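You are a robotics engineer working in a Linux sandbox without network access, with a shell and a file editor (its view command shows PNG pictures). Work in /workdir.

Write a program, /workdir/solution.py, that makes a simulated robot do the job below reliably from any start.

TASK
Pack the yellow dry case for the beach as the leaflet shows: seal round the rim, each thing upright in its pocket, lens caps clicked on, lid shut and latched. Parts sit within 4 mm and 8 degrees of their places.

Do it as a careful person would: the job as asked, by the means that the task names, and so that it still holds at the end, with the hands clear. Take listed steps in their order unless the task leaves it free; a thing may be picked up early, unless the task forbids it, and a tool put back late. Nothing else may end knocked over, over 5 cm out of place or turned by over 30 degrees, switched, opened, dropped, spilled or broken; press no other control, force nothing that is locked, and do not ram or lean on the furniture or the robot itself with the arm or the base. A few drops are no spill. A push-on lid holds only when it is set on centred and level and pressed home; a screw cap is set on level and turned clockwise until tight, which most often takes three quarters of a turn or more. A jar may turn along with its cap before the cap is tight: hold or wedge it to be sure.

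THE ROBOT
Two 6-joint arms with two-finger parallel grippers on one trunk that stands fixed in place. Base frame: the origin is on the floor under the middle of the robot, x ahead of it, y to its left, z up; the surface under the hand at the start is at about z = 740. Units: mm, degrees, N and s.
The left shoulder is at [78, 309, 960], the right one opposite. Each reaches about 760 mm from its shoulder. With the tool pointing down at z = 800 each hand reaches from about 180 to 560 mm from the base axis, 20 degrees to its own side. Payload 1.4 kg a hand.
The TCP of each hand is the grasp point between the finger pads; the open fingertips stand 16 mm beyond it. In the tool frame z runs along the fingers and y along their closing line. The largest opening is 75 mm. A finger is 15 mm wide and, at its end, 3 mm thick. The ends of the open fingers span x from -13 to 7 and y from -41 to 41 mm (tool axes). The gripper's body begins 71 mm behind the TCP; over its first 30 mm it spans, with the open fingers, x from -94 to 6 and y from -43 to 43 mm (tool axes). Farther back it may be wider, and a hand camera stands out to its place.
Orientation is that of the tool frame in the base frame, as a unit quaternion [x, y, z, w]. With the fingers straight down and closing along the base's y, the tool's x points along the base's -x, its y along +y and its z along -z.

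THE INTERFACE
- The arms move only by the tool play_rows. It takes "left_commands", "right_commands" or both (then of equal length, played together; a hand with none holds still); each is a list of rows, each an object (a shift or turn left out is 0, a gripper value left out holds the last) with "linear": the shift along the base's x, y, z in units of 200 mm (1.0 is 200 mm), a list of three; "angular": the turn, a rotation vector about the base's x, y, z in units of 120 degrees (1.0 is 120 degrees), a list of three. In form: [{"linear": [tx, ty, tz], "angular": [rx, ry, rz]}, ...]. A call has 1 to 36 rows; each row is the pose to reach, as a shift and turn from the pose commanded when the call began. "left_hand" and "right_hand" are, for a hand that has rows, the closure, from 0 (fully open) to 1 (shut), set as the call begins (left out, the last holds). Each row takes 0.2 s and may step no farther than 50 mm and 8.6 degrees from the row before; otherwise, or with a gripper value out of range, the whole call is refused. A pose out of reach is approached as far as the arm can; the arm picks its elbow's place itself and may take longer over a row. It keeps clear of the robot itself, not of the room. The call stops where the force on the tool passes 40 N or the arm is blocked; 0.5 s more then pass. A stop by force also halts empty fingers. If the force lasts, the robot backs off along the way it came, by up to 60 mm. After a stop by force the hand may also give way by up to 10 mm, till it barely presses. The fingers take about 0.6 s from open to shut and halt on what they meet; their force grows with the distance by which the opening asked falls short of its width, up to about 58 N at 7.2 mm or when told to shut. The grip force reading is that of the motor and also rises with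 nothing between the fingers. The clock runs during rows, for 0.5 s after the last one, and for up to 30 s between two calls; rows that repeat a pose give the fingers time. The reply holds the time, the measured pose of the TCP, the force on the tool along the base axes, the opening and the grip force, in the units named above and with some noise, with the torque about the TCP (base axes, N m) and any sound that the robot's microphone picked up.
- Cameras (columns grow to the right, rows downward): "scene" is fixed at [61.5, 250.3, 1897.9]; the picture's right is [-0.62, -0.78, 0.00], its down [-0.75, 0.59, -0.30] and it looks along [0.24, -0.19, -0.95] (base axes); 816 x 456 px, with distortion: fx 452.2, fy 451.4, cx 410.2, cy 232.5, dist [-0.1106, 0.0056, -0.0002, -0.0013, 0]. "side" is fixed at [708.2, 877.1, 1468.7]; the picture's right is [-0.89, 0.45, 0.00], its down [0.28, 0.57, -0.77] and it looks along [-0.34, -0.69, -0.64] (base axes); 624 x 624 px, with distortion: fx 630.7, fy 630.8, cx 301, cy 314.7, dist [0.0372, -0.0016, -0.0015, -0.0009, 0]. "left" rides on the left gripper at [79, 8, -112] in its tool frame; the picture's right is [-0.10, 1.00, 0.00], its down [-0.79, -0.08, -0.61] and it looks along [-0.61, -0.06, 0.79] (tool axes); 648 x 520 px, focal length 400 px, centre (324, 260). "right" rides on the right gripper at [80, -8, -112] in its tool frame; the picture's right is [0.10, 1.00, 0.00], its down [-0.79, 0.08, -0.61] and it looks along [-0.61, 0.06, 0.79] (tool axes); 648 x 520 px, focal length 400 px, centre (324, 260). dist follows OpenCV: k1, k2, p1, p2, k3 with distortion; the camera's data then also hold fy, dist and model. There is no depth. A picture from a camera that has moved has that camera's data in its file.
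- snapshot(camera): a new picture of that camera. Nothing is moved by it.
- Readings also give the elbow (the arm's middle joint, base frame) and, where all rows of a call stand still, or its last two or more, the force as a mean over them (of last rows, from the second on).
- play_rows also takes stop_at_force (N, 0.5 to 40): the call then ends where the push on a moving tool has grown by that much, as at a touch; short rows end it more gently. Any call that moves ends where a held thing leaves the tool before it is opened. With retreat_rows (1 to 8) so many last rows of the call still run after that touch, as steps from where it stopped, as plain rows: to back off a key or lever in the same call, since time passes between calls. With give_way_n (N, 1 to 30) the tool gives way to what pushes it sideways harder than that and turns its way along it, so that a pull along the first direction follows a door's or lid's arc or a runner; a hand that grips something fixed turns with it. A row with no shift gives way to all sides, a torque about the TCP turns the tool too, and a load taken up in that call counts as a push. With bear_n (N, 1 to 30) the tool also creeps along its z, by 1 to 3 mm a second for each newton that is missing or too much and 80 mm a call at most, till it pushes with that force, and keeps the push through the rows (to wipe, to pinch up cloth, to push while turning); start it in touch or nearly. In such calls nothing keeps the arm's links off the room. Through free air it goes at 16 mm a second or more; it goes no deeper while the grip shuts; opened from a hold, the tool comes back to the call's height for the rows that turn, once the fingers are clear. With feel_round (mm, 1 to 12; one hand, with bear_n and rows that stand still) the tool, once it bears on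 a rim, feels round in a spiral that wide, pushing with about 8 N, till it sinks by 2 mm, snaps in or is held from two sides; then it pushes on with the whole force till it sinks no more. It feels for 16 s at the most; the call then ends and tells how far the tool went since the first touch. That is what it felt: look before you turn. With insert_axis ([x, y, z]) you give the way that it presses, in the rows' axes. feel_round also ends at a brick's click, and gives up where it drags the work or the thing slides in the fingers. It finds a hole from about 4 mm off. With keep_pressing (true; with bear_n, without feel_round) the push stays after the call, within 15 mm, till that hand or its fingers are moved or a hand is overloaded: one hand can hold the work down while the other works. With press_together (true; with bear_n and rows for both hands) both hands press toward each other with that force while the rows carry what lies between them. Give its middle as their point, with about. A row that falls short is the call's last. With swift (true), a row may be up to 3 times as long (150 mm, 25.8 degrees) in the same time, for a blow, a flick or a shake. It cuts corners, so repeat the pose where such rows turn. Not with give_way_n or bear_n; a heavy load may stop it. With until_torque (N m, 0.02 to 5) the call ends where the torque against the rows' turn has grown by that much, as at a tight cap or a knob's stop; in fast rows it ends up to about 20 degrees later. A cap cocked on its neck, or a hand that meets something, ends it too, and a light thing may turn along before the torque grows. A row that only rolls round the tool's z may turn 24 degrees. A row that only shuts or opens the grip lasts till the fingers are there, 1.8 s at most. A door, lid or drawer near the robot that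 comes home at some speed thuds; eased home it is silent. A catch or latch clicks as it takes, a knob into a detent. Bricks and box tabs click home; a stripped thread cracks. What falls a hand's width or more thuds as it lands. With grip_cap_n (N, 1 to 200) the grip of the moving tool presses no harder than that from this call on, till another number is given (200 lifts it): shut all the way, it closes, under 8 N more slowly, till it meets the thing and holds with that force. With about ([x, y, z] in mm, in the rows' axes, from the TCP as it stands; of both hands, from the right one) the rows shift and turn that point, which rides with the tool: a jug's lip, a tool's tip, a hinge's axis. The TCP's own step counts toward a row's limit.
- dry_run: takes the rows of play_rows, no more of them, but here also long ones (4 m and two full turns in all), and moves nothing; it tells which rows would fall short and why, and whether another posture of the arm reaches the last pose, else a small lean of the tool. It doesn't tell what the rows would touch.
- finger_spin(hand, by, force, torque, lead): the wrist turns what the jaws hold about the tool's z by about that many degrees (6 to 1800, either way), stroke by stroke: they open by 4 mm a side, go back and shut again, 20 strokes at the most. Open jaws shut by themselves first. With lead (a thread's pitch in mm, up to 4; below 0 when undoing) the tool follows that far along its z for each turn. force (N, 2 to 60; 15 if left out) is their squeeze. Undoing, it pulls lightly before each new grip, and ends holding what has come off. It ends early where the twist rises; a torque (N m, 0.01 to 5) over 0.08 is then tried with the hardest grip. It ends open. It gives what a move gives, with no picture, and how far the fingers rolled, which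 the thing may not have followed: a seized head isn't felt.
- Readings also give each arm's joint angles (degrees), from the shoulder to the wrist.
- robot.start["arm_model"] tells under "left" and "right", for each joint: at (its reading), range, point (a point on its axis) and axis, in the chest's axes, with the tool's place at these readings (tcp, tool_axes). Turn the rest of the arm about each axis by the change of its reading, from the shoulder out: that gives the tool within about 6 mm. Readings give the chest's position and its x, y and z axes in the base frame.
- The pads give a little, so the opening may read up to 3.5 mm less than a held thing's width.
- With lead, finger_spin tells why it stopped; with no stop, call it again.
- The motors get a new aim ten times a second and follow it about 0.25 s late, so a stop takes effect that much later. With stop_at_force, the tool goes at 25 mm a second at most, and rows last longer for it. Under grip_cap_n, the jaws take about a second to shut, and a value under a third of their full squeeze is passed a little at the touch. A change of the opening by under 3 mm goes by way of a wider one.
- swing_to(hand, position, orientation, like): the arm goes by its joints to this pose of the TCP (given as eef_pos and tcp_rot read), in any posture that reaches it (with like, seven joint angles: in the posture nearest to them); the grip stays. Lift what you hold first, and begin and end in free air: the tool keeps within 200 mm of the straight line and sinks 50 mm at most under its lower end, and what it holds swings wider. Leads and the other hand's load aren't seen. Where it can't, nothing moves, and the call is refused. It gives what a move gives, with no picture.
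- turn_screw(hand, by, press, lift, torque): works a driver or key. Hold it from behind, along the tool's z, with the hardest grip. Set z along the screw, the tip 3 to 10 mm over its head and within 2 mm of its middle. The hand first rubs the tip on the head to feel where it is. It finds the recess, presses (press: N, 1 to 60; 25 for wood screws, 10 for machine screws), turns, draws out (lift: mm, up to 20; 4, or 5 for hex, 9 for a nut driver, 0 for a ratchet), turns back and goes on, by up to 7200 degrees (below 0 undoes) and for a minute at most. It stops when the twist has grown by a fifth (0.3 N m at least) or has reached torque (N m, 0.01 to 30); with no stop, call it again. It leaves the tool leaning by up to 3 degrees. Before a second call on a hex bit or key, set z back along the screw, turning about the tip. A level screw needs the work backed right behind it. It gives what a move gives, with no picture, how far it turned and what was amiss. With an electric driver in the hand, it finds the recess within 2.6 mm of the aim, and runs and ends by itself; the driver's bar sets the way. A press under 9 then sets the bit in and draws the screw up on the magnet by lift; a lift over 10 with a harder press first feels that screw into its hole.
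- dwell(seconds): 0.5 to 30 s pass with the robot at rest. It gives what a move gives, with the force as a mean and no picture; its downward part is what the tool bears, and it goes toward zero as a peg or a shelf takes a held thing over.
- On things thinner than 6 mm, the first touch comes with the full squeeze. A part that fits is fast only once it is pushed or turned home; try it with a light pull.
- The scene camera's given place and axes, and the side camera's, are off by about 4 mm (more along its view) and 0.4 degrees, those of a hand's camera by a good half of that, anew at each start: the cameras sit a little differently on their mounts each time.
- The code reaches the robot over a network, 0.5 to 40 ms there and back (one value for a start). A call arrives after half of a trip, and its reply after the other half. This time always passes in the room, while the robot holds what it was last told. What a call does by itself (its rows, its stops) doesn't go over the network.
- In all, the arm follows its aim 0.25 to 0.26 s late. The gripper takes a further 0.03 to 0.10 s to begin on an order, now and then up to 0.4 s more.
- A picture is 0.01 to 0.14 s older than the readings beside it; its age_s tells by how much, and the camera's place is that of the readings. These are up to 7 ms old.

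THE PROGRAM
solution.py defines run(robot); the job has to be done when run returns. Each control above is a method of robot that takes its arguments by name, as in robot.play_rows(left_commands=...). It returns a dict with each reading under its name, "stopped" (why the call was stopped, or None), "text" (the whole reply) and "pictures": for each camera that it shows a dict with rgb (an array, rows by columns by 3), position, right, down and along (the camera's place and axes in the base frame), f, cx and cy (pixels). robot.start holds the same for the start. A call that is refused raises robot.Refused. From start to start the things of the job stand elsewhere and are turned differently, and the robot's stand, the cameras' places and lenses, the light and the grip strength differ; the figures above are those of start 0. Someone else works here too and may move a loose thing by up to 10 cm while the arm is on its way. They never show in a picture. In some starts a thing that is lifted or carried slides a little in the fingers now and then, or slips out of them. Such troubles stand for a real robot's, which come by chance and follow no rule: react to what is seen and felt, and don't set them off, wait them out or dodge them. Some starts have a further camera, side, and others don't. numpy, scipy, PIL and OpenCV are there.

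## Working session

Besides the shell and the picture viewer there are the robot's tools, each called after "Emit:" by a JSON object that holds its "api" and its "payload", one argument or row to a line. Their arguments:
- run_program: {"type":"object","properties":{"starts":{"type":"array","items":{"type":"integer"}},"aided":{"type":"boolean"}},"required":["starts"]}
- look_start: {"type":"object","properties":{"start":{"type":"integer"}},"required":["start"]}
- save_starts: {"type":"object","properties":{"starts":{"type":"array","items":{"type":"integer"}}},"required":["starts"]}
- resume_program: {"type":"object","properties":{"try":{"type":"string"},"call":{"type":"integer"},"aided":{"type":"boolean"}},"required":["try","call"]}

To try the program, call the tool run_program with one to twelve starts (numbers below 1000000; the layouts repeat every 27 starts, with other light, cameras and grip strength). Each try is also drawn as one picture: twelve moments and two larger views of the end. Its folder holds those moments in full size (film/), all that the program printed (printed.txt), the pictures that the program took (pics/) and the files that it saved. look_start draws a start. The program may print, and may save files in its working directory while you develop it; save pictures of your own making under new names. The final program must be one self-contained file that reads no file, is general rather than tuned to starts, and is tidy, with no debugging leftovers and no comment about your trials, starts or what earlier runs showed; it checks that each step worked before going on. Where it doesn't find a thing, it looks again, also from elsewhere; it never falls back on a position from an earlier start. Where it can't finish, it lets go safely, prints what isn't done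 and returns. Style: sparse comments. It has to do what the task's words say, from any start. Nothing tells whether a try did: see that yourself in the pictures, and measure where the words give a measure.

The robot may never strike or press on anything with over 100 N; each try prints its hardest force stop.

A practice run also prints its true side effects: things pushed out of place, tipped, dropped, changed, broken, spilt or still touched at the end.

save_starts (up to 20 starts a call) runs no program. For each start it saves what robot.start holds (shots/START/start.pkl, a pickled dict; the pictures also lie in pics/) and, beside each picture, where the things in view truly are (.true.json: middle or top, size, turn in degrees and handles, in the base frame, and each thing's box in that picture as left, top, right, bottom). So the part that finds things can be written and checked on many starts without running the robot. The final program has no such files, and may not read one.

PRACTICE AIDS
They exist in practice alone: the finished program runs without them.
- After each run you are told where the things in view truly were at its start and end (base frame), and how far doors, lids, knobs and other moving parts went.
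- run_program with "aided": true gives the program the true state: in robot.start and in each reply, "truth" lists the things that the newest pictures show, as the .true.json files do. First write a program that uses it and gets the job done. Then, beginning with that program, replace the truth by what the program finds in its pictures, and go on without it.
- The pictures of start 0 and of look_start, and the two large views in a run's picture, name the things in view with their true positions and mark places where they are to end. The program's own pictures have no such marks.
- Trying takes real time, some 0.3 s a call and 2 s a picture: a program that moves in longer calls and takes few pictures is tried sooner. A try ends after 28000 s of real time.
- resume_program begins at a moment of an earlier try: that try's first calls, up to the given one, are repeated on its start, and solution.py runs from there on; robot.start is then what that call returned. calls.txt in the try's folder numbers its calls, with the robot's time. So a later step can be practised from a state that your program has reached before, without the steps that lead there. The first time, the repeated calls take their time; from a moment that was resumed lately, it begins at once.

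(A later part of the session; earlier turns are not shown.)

```bash
cd /workdir && cat src/e_arm.py src/b_shapes.py dev/rec.py dev/skip.py dev/fault.py tt.py lib.py
```

```text
# ---------------------------------------------------------------- moving

# An arm's errors: six joint offsets, the give of the three pitch joints (degrees per N m), a shift of its base.
USUAL_ERRORS = np.array([0.2, 0.3, -0.1, 0, 0, 0, 0.02, 0.06, 0.5, 1.4, -0.5, -0.9])
ERROR_SPREAD = [0.6, 0.6, 0.6, 4, 3, 4, 0.02, 0.04, 0.3, 1.5, 1.5, 1.5]
HOME = np.array([0, 0, 90, 90, 0, 0])
PARK_TURNS = (0, 25, 50)


class Setback(Exception):
    """A step did not work out."""


class Missing(Setback):
    """A thing is not where it was thought to be."""


def sag_torques(q):
    """Rough gravity torques (N m) on the three pitch joints."""
    top, elbow, fore, wrist, tcp = links(np.eye(4), np.r_[0, q[1:]])
    masses = [(1.3, elbow[:3, 3]), (0.9, fore[:3, 3]), (0.4, apply(wrist, (-50, 0, 0))), (0.9, apply(tcp, (-44, 0, -115)))]
    return np.array([sum(0.00981 * m * (p[0] - T[0, 3]) for m, p in masses[i:]) for i, T in enumerate((top, elbow, fore))])


def bias(q, errors):
    """How far the links stand off the motors' angles."""
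    return errors[:6] + np.r_[0, errors[6:9] * sag_torques(q), -0.007 * q[4], 0]


class Arm:
    """One arm. Poses going in and out are true ones; the calibrated joint errors are allowed for here."""

    def __init__(self, robot, hand, state):
        self.robot, self.hand, self.state = robot, hand, state
        self.base, self.mount = shift(60, -300 * SIGN[hand], 960), nominal_mount(hand)
        self.errors = USUAL_ERRORS
        self.command = self.read
        self.asked = self.opening
        self.clicks = 0

    @property
    def read(self):
        T = shift(*self.state[self.hand + "_eef_pos"])
        T[:3, :3] = Rotation.from_quat(self.state[self.hand + "_tcp_rot"]).as_matrix()
        return T

    @property
    def opening(self):
        return self.state[self.hand + "_grip_width"]

    @property
    def force(self):
        return np.array(self.state[self.hand + "_wrist_force"])

    @property
    def pose(self):
        return self.true(self.read)

    def seeming_base(self, errors):
        """The readings are right at the home posture, so the joints' offsets show as a shift of the whole arm."""
        drift = (fk(self.base, HOME + errors[:6]) - fk(self.base, HOME))[:3, 3]
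        return shift(*errors[9:] - drift) @ self.base @ rot(1, -0.66)

    def true(self, read, errors=None):
        q, errors = ik(self.base, read), self.errors if errors is None else errors
        return fk(self.seeming_base(errors), q + bias(q, errors))

    def motor_angles(self, q):
        return q - bias(q - bias(q, self.errors), self.errors)

    def aim(self, T):
        q = self.motor_angles(ik(self.seeming_base(self.errors), T))
        q += max(STRAIGHTEST_ELBOW - q[2], 0) * np.array([0, -0.5, 1, -0.5, 0, 0])
        return fk(self.base, np.clip(q, JOINT_LOW + 0.5, JOINT_HIGH - 0.5))

    def slack(self, T):
        q = ik(self.seeming_base(self.errors), T) - bias(HOME, self.errors)
        q[..., 2] = np.minimum(q[..., 2], ik(self.base, T)[..., 2])
        return slack(q)

    def room(self, T, opening, solids, load=None, enough=25.0):
        return arm_clearance(self.base, ik(self.base, T), opening, solids, load, enough)

    def solids(self, T, width=None):
        top, elbow, _, wrist, tcp = links(self.base, ik(self.base, T))
        return [Solid(top, (-40, -40, -60), (40, 40, 300), margin=8), Solid(elbow, (-50, -40, -45), (50, 40, 295), margin=8),
                Solid(wrist, (-95, -38, -75), (30, 38, 35), margin=8), *hand_solids(tcp, width)]

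    def park_pose(self, turn=0):
        return self.true(fk(self.base, (-SIGN[self.hand] * turn, -52, 115, 80, 0, 0)))

    def play(self, aims, opening=None, **options):
        """Runs through commanded poses; gives why the robot stopped, if it did."""
        if opening is not None:
            self.asked = float(np.clip(opening, 0, 75))
            options[self.hand + "_hand"] = 1 - self.asked / 75
        for first in range(0, len(aims), 36):
            part = aims[first:first + 36]
            steps = [gap(self.command, T) for T in part]
            rows = [{"linear": (s[:3] / 200).tolist(), "angular": (s[3:] / 120).tolist()} for s in steps]
            try:
                reply = self.robot.play_rows(**{self.hand + "_commands": rows}, **options)
            except self.robot.Refused as refusal:
                raise Setback("a move of the %s arm was refused: %s" % (self.hand, refusal)) from None
            self.state.update(reply)
            self.command = part[-1]
            self.clicks += any(sound in str(reply.get("heard")) for sound in ("click", "snap"))
            if reply["stopped"] or "out of reach" in reply["text"]:
                self.state.update(self.robot.dwell(seconds=0.6))
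                self.command = self.read
                return reply["stopped"] or "out of reach"
        return None

    def line(self, aim, pace, hold=1):
        step = gap(self.command, aim)
        n = int(max(norm(step[:3]) / pace, norm(step[3:]) / min(pace, 6))) + 1
        return [nudged(self.command, step * k / n) for k in range(1, n + 1)] + [aim] * hold

    def move(self, T, pace=15, opening=None, hold=1, **options):
        """Straight to a pose, at so many mm a row."""
        return self.play(self.line(self.aim(T), pace, hold), opening, **options)

    def creep(self, step, pace=3.0, hold=1, **options):
        """Shifts and turns the command as it stands, so that it keeps its lead over the arm."""
        goal = nudged(self.true(self.command), np.r_[step, np.zeros(6 - len(step))])
        return self.move(goal, pace, hold=hold, **options)

    def sway(self, step, radius, rows, twist=0.0):
        """Creeps by the step while it circles, which lets a part find its way in."""
        start, aims = self.true(self.command), []
        for k in range(1, rows + 1):
            circle = [radius * np.cos(k), radius * np.sin(k), 0, 0, 0, twist * np.sin(0.62 * k)]
            aims.append(self.aim(nudged(start, np.r_[step, np.zeros(6 - len(step))] * k / rows
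                                        + np.multiply(circle, min(k / 4, (rows - k) / 5, 1)))))
        return self.play(aims + aims[-1:])

    def relax(self):
        """Takes most of the push out of the arm."""
        self.creep(gap(self.command, self.read) * 0.8, 5, hold=0)

    def settle(self, T, tolerance=0.4, tries=4):
        """Takes up what friction and load leave between the command and the arm."""
        for attempt in range(tries):
            miss = gap(self.pose, T)
            if norm(miss[:3]) < tolerance and norm(miss[3:]) < 0.6 * tolerance:
                break
            lead = gap(self.read, self.command)[:3] + miss[:3]
            if attempt and norm(lead - (0, 0, 2.5)) > 8:
                break
            self.creep(miss * (0.8 if attempt else 1), 5, hold=4)

    def retreat(self, T, solids, opening, load=None, distance=HOVER):
        """The end of the roomiest straight way out from T."""
        usual = UP - T[:3, 2]
        ways = np.array([usual / norm(usual) + d for d in itertools.product((0, -0.5, 0.5), repeat=3)] + [-T[:3, 2], UP])
        ways /= norm(ways, axis=1)[:, None]
        poses = np.array([[shift(*way * distance * part) @ T for part in (0.12, 0.3, 0.6, 1)] for way in ways])
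        room = self.room(poses.reshape(-1, 4, 4), opening, solids, load).reshape(-1, 4)
        merit = (np.minimum(room, (4, 5, 8, 14)) + 4 * np.minimum(room, 0) + 5 * np.minimum(self.slack(poses), 3)).sum(1)
        return poses[(merit + 8 * ways @ ways[0]).argmax(), -1]

    def grip(self, opening, rows=4, **options):
        return self.play([self.command] * rows, opening, **options)

    def travel(self, T, solids, opening=None, load=None, pace=40):
        self.sync()
        if opening is not None and opening < self.opening - 3:
            self.grip(opening, 2)
        base, width = self.seeming_base(self.errors), self.opening if opening is None else opening
        way = route(base, ik(base, self.true(self.command)), ik(base, T), lambda q: self.room(fk(base, q), width, solids, load))
        if way is None:
            raise Setback("no clear way for the %s arm" % self.hand)
        steps = np.vstack([joint_steps(base, a, b, pace) for a, b in zip(way, way[1:])] + [way[-1]])
        # Where the links' true angles draw away from the read ones, the links need time to follow.
        apart = np.clip(wrap(ik(self.base, fk(base, steps)) - steps), -30, 30)
        counts = np.minimum(abs(np.diff(apart, axis=0)).max(1) / 0.8, 9).astype(int) + 2
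        stopped = self.play([fk(self.base, self.motor_angles(q)) for a, b, count in zip(steps, steps[1:], counts)
                             for q in np.linspace(a, b, count)[1:]], opening)
        if stopped:
            raise Setback("the %s arm was stopped on its way: %s" % (self.hand, stopped))
        self.sync()

    def sync(self):
        """In free air the arm is where it is told to be; a stop may have left the two apart."""
        if norm(gap(self.command, self.read)[:3]) > 5:
            self.command = self.read

    def look(self):
        picture = self.robot.snapshot(camera=self.hand)["pictures"][self.hand]
        return self.view_of(picture)

    def view_of(self, picture):
        read = camera_pose(picture) @ inv(nominal_mount(self.hand))
        view = View(picture, self.true(read) @ self.mount, self.mount, self.opening)
        view.read = read
        return view


# ---------------------------------------------------------------- the things

# Colours are red, green and blue as fractions of the table's grey.
GREY, FOAM, BLACK = (1, 1, 1), (0.62, 0.63, 0.65), (0.17, 0.16, 0.15)
YELLOW, TEAL, BLUE = (1.38, 0.9, 0.14), (0.19, 0.58, 0.6), (0.44, 0.78, 1.1)
WHITE, WOOD, PAPER = (1.6, 1.57, 1.5), (1.0, 0.75, 0.5), (1.38, 1.36, 1.22)
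SILVER, GLEAM, CHARCOAL = (0.7, 0.64, 0.6), (1.3, 1.2, 1.1), (0.24, 0.22, 0.2)
POCKET_DARK, POCKET_FLOOR = (0.25, 0.27, 0.3), (0.45, 0.65, 0.78)


def block(a, b, z0, z1, r=0.0, at=(0, 0)):
    """Corner points of a box with half sides a and b, its edges rounded by r."""
    fan = np.array([d for d in itertools.product((0, 1), repeat=3) if any(d)]
                   + list(itertools.permutations((0, 0.414, 1)))) if r else np.ones((1, 3))
    corner = np.array([a, b, (z1 - z0) / 2]) - r + r * fan / norm(fan, axis=1)[:, None]
    return np.vstack([corner * s for s in itertools.product((-1, 1), repeat=3)]) + [*at, (z0 + z1) / 2]


def rings(*profile, at=(0, 0)):
    a = np.arange(60) * 6 * RAD
    return np.vstack([np.c_[at[0] + r * np.cos(a), at[1] + r * np.sin(a), z + 0 * a] for r, z in profile])


UP, FRONT, BACK = (0, 0, 1), (0, -1, 0), (0, 1, 0)


class Shape:
    """Convex parts (points, colour, the side they are seen from) in painting order.

    The turn is the one after which it looks the same; the sheen is how much paler its body looks when it lies.
    """

    def __init__(self, size, parts, turn=180, is_pale=False, sheen=0.0):
        self.size = np.array(size, float)
        self.parts = [(p[0], np.array(p[1], float), p[2] if len(p) > 2 else None) for p in parts]
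        self.turn, self.is_pale, self.sheen = turn, is_pale, sheen
        self.is_round, self.is_large = turn == 0, size[0] > 150
        self.height = self.size[2]
        self.rests = [self.resting(rot(*turn)) for turn in ((0, 0), (0, 90), (0, -90), (0, 180), (1, 90), (1, -90))]

    def resting(self, turn):
        """Its pose when it is turned so, with its middle over the origin."""
        return shift(z=abs(turn[2, :3]) @ self.size / 2) @ turn @ shift(z=-self.height / 2)

    def tumbles(self, step):
        """Its poses when it is tipped over by multiples of the step, without those that look alike."""
        angles = range(0, 1 if self.is_large else 360 if self.turn == 360 else 181, step)
        return [self.resting(rot(axis, angle)) for axis in (0, 1) for angle in angles
                if not axis or (angle % 180 and not self.is_round)]


def cap_shape(r, colour):
    return Shape((2 * r, 2 * r, 13), [
        (rings((r - 0.2, 0), (r - 0.2, 11.4), (r - 1.6, 13)), BLACK),
        (rings((r - 4.9, 13)), colour, UP), (rings((r - 7.3, 13)), BLACK, UP)], 0)


def battery_shape():
    body, colour = block(9, 17.8, 0, 52, 2), (0.4, 0.66, 0.9)
    top = body[body[:, 2] > 51.1]
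    bands = [(np.vstack([block(0, 17.2, 40.5, 50, at=(9 * s, 0)), top[top[:, 0] * s > 0]]), colour, (s, 0, 0))
             for s in (-1, 1)]
    return Shape((18, 36, 52), [(body, (0.42, 0.42, 0.43)), *bands, (top, colour, UP)], sheen=0.33)


SEAL_BARS = ([(3, 88.5, (x, 0)) for x in (-132.9, 132.9)] + [(131.5, 3, (0, y)) for y in (-89.8, 89.8)]
             + [(11.5, 8.5, (x, 0)) for x in (-145, 145)])

BARE_STAND = Shape((160, 90, 18), [(block(80.8, 45.2, 1, 18, 1.2), WOOD), *[
    (block(a, b, 18, 18, at=at), (0.45, 0.32, 0.2))
    for a, b, at in ((67.2, 5.6, (0, 25.2)), (12.7, 1.9, (-40.4, -25.2)), (12.7, 1.9, (40.4, -25.2)))]], 360)

SHAPES = {
    "seal": Shape((314, 186, 12), [(block(a, b, 0.2, 11.8, 1, at), TEAL) for a, b, at in SEAL_BARS]),
    "wide lens": Shape((55, 55, 54), [
        (rings((27.2, 0), (27.7, 1), (27.7, 7.2)), CHARCOAL), (rings((27.7, 7.2), (27.7, 26.6)), SILVER),
        (rings((27.7, 26.6), (27.7, 41.2)), CHARCOAL), (rings((27.7, 41.2), (27.7, 43), (23.7, 46.5)), GLEAM),
        (rings((23.7, 46.5), (20.3, 53.2)), SILVER), (rings((20.3, 53.2)), (0.3, 0.28, 0.26), UP)], 0, True),
    "macro lens": Shape((47, 47, 62), [(rings((23.1, 0), (23.6, 1), (23.6, 53.7), (21, 55)), CHARCOAL),
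                                       (rings((18.9, 55), (18.9, 61.3)), CHARCOAL)], 0),
    "large cap": cap_shape(27.5, WHITE),
    "small cap": cap_shape(23.5, BLUE),
    "power bank": Shape((94, 21, 58), [(block(46.8, 10.35, 0.2, 57.6, 3.6), (1.2, 0.55, 0.27))]),
    "phone": Shape((132, 9, 66), [(block(65.8, 4.45, 0.1, 65.7, 2.7), (0.4, 0.58, 0.63)),
                                  (block(63, 0, 2.5, 63.2, at=(0, -4.6)), (0.22, 0.17, 0.12), FRONT)], 360),
    "battery": battery_shape(),
    "canister": Shape((24, 24, 46), [(rings((11.5, 0), (12, 0.6), (12, 45.2), (11.5, 45.8)), (1.0, 0.95, 0.88)),
                                     (rings((11.7, 45.6)), WHITE, UP)], 0, True, 0.45),
    "card reader": Shape((13, 26, 46), [(block(6.45, 12.85, 0.1, 45.9, 3), (0.92, 0.31, 0.32))]),
    "card": Shape((24, 2.2, 32), [(block(11.8, 1.1, 0, 32.2, 0.5), (0.3, 0.38, 0.66)),
                                  (block(9.8, 0, 2.2, 8, at=(0, 1)), (0.8, 0.65, 0.45), BACK),
                                  (block(10, 0, 9, 30, at=(0, -1)), (0.9, 0.85, 0.8), FRONT)], 360),
    "stand": Shape((160, 90, 18), [
        BARE_STAND.parts[0], (block(65, 4, 18, 69, at=(0, 25)), (0.28, 0.28, 0.25)),
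        (block(65, 4, 69, 71, at=(0, 25)), (0.4, 0.58, 0.63))], 360),
}

LOOK_ALIKES = ("wide lens", "macro lens", "large cap", "small cap")

# Half sides of the patch that has marks on the top of these things and none underneath.
TOP_MARKS = {"power bank": (15, 5), "canister": (7.2, 7.2), "card reader": (3.4, 8)}

LIP, LIP_OUTER, BODY = (125, 82), (129, 86), (137, 94)
LIP_Z, FOAM_Z, LEDGE_Z, FLOOR_Z = 51.2, 36.0, 35.8, 12.0
HINGE, LID_TOP, LID_OPEN, LID_UPRIGHT = (0, 101, 48), 90, 122, 72
LATCH_X, LATCH_Y, LATCH_Z, LATCH_OPEN = 68, -100.5, 22, 65
STAND_FLOOR_Z, CAP_DEPTH = 6, 7
STAND_SLOTS = [("phone", 0, 25), ("card", -40, -25), ("card", 40, -25)]
SLOT_PLAY = {"phone": 10, "card": 7}

# In the leaflet's order: what goes where in the case, and the height of its foot.
PLACES = [("seal", 0, 0, LEDGE_Z), ("wide lens", -84, 39, FLOOR_Z), ("macro lens", -84, -41, FLOOR_Z),
          ("large cap", -84, 39, FLOOR_Z + 47), ("small cap", -84, -41, FLOOR_Z + 55),
          ("power bank", 16, 11, FLOOR_Z), ("phone", 38, 55, FLOOR_Z),
          ("battery", -27, -44, FLOOR_Z), ("battery", 2, -44, FLOOR_Z), ("battery", 31, -44, FLOOR_Z),
          ("canister", 98, 11, FLOOR_Z), ("card reader", 62, -44, FLOOR_Z),
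          ("card", 98, -24, 23.0), ("card", 98, -56, 23.0)]
POCKETS = [place for place in PLACES[1:] if "cap" not in place[0]]
DEPTHS = {name: CAP_DEPTH if "cap" in name else 2 if name == "seal" else FOAM_Z - z for name, _, _, z in PLACES}


def lid_frame(angle):
    return shift(*HINGE) @ rot(0, -angle) @ inv(shift(*HINGE))


def latch_frame(side, angle):
    return shift(side * LATCH_X, LATCH_Y, LATCH_Z) @ rot(0, angle)


LID = Shape((270, 184, 9), [
    (block(22, 9.5, 48, 56, at=(0, -101)), YELLOW),
    *[(block(15, 4, 48, 54, at=(side * LATCH_X, -96)), YELLOW) for side in (-1, 1)],
    *[(block(a - 0.5, b - 0.5, 48, 57, at=at), YELLOW) for a, b, at in SEAL_BARS[:4]]])
CASE = Shape((274, 188, LIP_Z), [
    *[(apply(lid_frame(LID_OPEN), points), YELLOW) for points, _, _ in LID.parts],
    *[(apply(latch_frame(side, LATCH_OPEN), block(15, 2, 0, 54, at=(0, -5))), BLACK) for side in (-1, 1)],
    (block(*BODY, 6, LEDGE_Z), YELLOW), (block(*LIP_OUTER, LEDGE_Z, LIP_Z), YELLOW),
    (block(LIP[0] - 2, LIP[1] - 2, 44, 44), (0.48, 0.5, 0.54))], 360)
LEAFLET_LEAN = rot(0, -30)
LEAFLET_PRINT = [(-72, 285, 128, 8), (-152, 112, 20, 16), (-51, 128, 47, 29), (42, 128, 38, 31), (143, 128, 40, 31),
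                 *[(x, z, a, b) for x in (-152, -51, 51, 152) for z, a, b in ((45, 40, 28), (203, 20, 16))]]
LEAFLET = Shape((424, 150, 0), [
    (apply(LEAFLET_LEAN, block(212, 0, 0, 298)), PAPER),
    *[(apply(LEAFLET_LEAN, block(a, 0, z - b, z + b, at=(x, 0))), (0.68, 0.63, 0.54))
      for x, z, a, b in LEAFLET_PRINT]], 360)


import pickle as _pk, time as _tm, traceback as _tb, sys as _sys, copy as _cp
np.set_printoptions(precision=1,suppress=True,linewidth=250)
_NM={'wide lens':'wide lens','macro lens':'macro lens','large lens cap':'large cap','small lens cap':'small cap','orange power bank':'power bank','spare phone':'phone','spare battery':'battery','silica gel canister':'canister','pocket card reader':'card reader','camera card':'card','case seal':'seal','dry case':'case','slotted block':'stand'}
def _tT(t): return flat(*t['centre'][:2],t['yaw'],t['foot_top_z'][0])
LIMIT=2400
class Rec:
    """records calls"""
    def __init__(s,robot):
        s._r=robot; s.start=robot.start; s.Refused=robot.Refused; s.log=[]; s.t0=_tm.time(); s.n=0; s.out=open('o.txt','w')
    def __getattr__(s,name):
        def f(**k):
            s.n+=1
            if _tm.time()-s.t0>LIMIT: raise RuntimeError('dev time limit')
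            try: r=getattr(s._r,name)(**k)
            except s.Refused as e: s.log.append(dict(n=s.n,call=name,args=k,refused=str(e))); print(s.n,'REFUSED',e,file=s.out); raise
            s.log.append(dict(n=s.n,call=name,args=k,reply={a:(b if a!='pictures' else {c:{x:y for x,y in p.items() if x!='rgb'} for c,p in b.items()}) for a,b in r.items()}))
            ex=[x for x in r['text'].split('\n') if not x.startswith(('left_','right_','chest','t:','taken','stops so far','head pan')) and 'joints allow' not in x]
            if ex and name!='snapshot': print(s.n,'TEXT',' | '.join(ex)[:260],file=s.out,flush=True)
            return r
        return f
def NOTE(tag,fit=None,world=None,**k):
    e=dict(n=REC.n,tag=tag,**k);s=' '.join(f'{a}={str(b).replace("np.float64","")}' for a,b in k.items())
    if fit:
        s+=f' q={fit.quality:.2f}/{fit.count}';e['T']=fit.sources[0][1]@fit.T;e['eye']=fit.sources[0][0].T
        e['marks']=[(x.uv.astype(np.float32),*np.float32(x.measure(3))) for x in fit.sights(fit.step)]
    if world:
        w=_cp.copy(world);w.robot=w.scene=w.state=None
        e['world']=_cp.deepcopy(dict(vars(w),arms=[{a:b for a,b in vars(x).items() if a not in('robot','state')} for x in w.arms],loose=[(t.name,t.T) for t in w.loose]))
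    REC.log.append(e);print(REC.n,tag,' '.join(s.split()).replace('[ ','['),file=REC.out,flush=True)
def restore(robot,d):
    w=World(robot)
    for k,v in d.items():
        if k not in('robot','scene','state','arms','loose'): setattr(w,k,v)
    for a,x in zip(w.arms,d['arms']): vars(a).update(x)
    w.loose=[Thing(*t) for t in d['loose']]
    return w
_run=globals().get('run')
def run(robot):
    global REC
    REC=Rec(robot); t=_tm.process_time()
    try: globals().get('main',_run)(REC)
    except Exception: _tb.print_exc(limit=-4,file=_sys.stdout);_tb.print_exc(limit=-4,file=REC.out)
    finally: print(REC.n,'cpu',round(_tm.process_time()-t),file=REC.out,flush=True);_pk.dump(dict(start=robot.start,log=REC.log),open('log.pkl','wb'))
def _sb(s,why): Exception.__init__(s,why); NOTE("SETBACK",why=why)
Setback.__init__=_sb

def finish(world):
    for place in PLACES:
        if place not in world.filled:
            try: pack(world, place)
            except Setback as t:
                NOTE("SKIP",why=str(t)); print("SKIP",t)
                if 'lens' in place[0]: return
    shut_lid(world)
    for side in (-1, 1):
        shut_latch(world, side)
    print("done")

# dev only: lets chosen things fall while they are carried
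_travel=Arm.travel;_play=Arm.play;FAULT=dict(arm=None,todo=False)
def travel(self,T,solids,opening=None,load=None,pace=40):
    if load is not None and FAULT['todo']: FAULT.update(arm=self,todo=False)
    return _travel(self,T,solids,opening,load,pace)
def play(self,aims,opening=None,**o):
    if FAULT['arm'] is not self: return _play(self,aims,opening,**o)
    FAULT['arm']=None;k=int(RNG.uniform(0,.95)*len(aims));NOTE('FAULT',k=k,of=len(aims))
    if k: _play(self,aims[:k])
    _play(self,(aims[k:k+3]+aims[-1:]*3)[:3],self.opening+4);_play(self,[self.command]*3,0)
    return 'the held thing left the tool'
Arm.travel,Arm.play=travel,play
def finish(world):
    global RNG
    RNG=np.random.default_rng(int(abs(world.robot.start['left_eef_pos'][0])*100)+SEED)
    pick=RNG.choice(14,NFAULT,replace=False,p=np.array(WEIGHT)/sum(WEIGHT))
    for k,place in enumerate(PLACES[:max(pick)+1]):
        if place not in world.filled:
            FAULT['todo']=k in pick
            try: pack(world, place)
            except Setback as t:
                NOTE("SKIP",why=str(t)); print("SKIP",t)
                if 'lens' in place[0]: return
_lp=World.likely_places
World.likely_places=lambda s,t:itertools.islice(_lp(s,t),5 if t.is_sure else 99)
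SEED,NFAULT,WEIGHT=0,4,[1,1.5,1.5,1.2,1.2,2,2,1,.5,.5,1.5,1.5,1,.5]
from lib import *
np.set_printoptions(precision=1)
D=loadrun(sys.argv[1]);name=sys.argv[2];a,b=map(int,sys.argv[3:5]);C=None
notes={}
for e in D['log']:
    if e.get('tag') in('over','down','home'): notes[e['n']]=f"{e['tag']}{'*'*bool(e.get('feels'))} est={e['off']}"
    if e.get('tag')=='inspect': notes[e['n']]='inspect'
for n in range(1,b+1):
    tr=(D['calls'][n].get('reply') or {}).get('truth') or []
    for t in tr:
        if t['name']=='dry case': C=tT(t)
    if n<a or (n not in notes and len(sys.argv)<6): continue
    c=[(apply(inv(C),t['centre'])-(x,y,z+DEPTHS[name]+SHAPES[name].height/2),t) for t in tr if NM.get(t['name'])==name for nm,x,y,z in PLACES if nm==name]
    st=state_at(D,n);near=lambda t:min(norm(np.subtract(t['centre'],st[h+'_eef_pos'])) for h in HANDS)
    if c:
        d,t=min(c,key=lambda k:norm(k[0])+3*near(k[1]));print(n,'true',d,int(wrap(t['yaw']-yaw_of(C))),t['tilt'],notes.get(n,''))
    else: print(n,'-',notes.get(n,''))
import glob,pickle,time,sys,json
_src=''.join(open(f).read() for f in sorted(glob.glob('/workdir/src/*.py')))
open('/tmp/_all.py','w').write(_src)
exec(compile(_src,'/tmp/_all.py','exec'))
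from mont import *
from lsd import truth
np.set_printoptions(precision=2,suppress=True,linewidth=170)
NM={'wide lens':'wide lens','macro lens':'macro lens','large lens cap':'large cap','small lens cap':'small cap','orange power bank':'power bank','spare phone':'phone','spare battery':'battery','silica gel canister':'canister','pocket card reader':'card reader','camera card':'card','case seal':'seal','dry case':'case','slotted block':'stand'}
def tT(t): return flat(*t['centre'][:2],t['yaw'],t['foot_top_z'][0])
def shot(s): return pickle.load(open(f'/workdir/shots/{s}/start.pkl','rb'))
def drawfit(f,k=0,size=330,pad=14):
    v=f.sources[k][0];ss=[s for s in f.sights(f.step) if s.view is v]
    if not ss: return cv2.resize(gam(v.picture['rgb']),(size,size))
    s=ss[0];o,w=s.measure(3);lo,hi=s.uv.min(0)-pad,s.uv.max(0)+pad;z=size/(hi-lo).max();c=(lo+hi)/2
    A=np.array([[-z,0,size/2+z*c[0]],[0,-z,size/2+z*c[1]]]);im=cv2.warpAffine(gam(v.picture['rgb'],.65),A,(size,size),flags=cv2.INTER_CUBIC)
    for u,e,ww in zip(s.uv@A[:,:2].T+A[:,2],o,w): cv2.circle(im,tuple((u*8).round().astype(int)),6,(0,255,0) if abs(e)<.8 and ww>.3 else (255,0,0),-1,cv2.LINE_AA,3)
    return im
def loadrun(name):
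    d=(glob.glob(f'/workdir/runs/{name}') or sorted(glob.glob(f'/workdir/runs/{name}*')))[-1];D=pickle.load(open(d+'/log.pkl','rb'));D['dir']=d;D['calls']={e['n']:e for e in D['log'] if 'call' in e}
    return D
def getpic(D,n):
    if 'files' not in D:
        F=sorted((f for f in glob.glob(D['dir']+'/pics/*.png') if not f.split('/')[-1].startswith('000_')),key=lambda f:int(f.split('/')[-1].split('_')[0]))
        N=[k for k,e in D['calls'].items() if e.get('reply',{}).get('pictures')];D['files']=dict(zip(N[::-1],F[::-1]))
    c,p=list(D['calls'][n]['reply']['pictures'].items())[0]
    return dict(p,rgb=cv2.imread(D['files'][n])[:,:,::-1].copy())
class Replay:
    """feeds recorded replies back in order"""
    class Refused(Exception): pass
    class End(BaseException): pass
    def __init__(s,D,upto=10**9): s.D=D;s.start=D['start'];s.n=0;s.upto=upto;s.log=[]
    def note(s,*a,**k): pass
    def __getattr__(s,name):
        def f(**k):
            s.n+=1;e=s.D['calls'].get(s.n)
            if e is None or s.n>s.upto or e['call']!=name: raise s.End(s.n,name)
            r=dict(e['reply'])
            if r.get('pictures'): r['pictures']={list(r['pictures'])[0]:getpic(s.D,s.n)}
            return r
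        return f
def state_at(D,n):
    while n>0 and 'left_eef_pos' not in D['calls'][n].get('reply',{}): n-=1
    return D['calls'][n]['reply'] if n else D['start']
def snaps(D): return [(n,e['args']['camera']) for n,e in D['calls'].items() if e['call']=='snapshot']
def NOTE(*a,**k): pass
def restore(D,n=10**9):
    d=[e for e in D['log'] if e.get('world') and e['n']<=n][-1]['world'];w=World(Replay(D))
    for k,v in d.items():
        if k not in('robot','scene','state','arms','loose'): setattr(w,k,v)
    for a,x in zip(w.arms,d['arms']): vars(a).update(x)
    w.loose=[Thing(*t) for t in d['loose']]
    return w
def viewat(D,w,n):
    w.state.update(state_at(D,n));a=w.arms[D['calls'][n]['args']['camera']=='right'];return a,a.view_of(getpic(D,n))
def recal(D,w):
    """new-model calibration for an old run"""
    class F: covariance=np.zeros((6,6))
    name,before,case,ev=[r for r in pickle.load(open('/tmp/kal.pkl','rb')) if D['dir'].endswith(r[0])][0]
    u=World(Replay(D));u.case=flat(*before[:2,3],yaw_of(before))
    for kind,h,read,seen,z in ev:
        if kind=='c':
            a=u.arms[h=='right'];v=F();v.read=read;v.T=a.true(read)@a.mount;f=F();f.T=a.true(read)@seen;u.correct(a,v,f)
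    for a,b in zip(w.arms,u.arms): a.errors=b.errors
    w.case,w.covariance=u.case,u.covariance
    return w
def choose(w,place):
    th=[t for t in w.loose if t.name==place[0]];return choose_holds(w,th,place),th[0]
```

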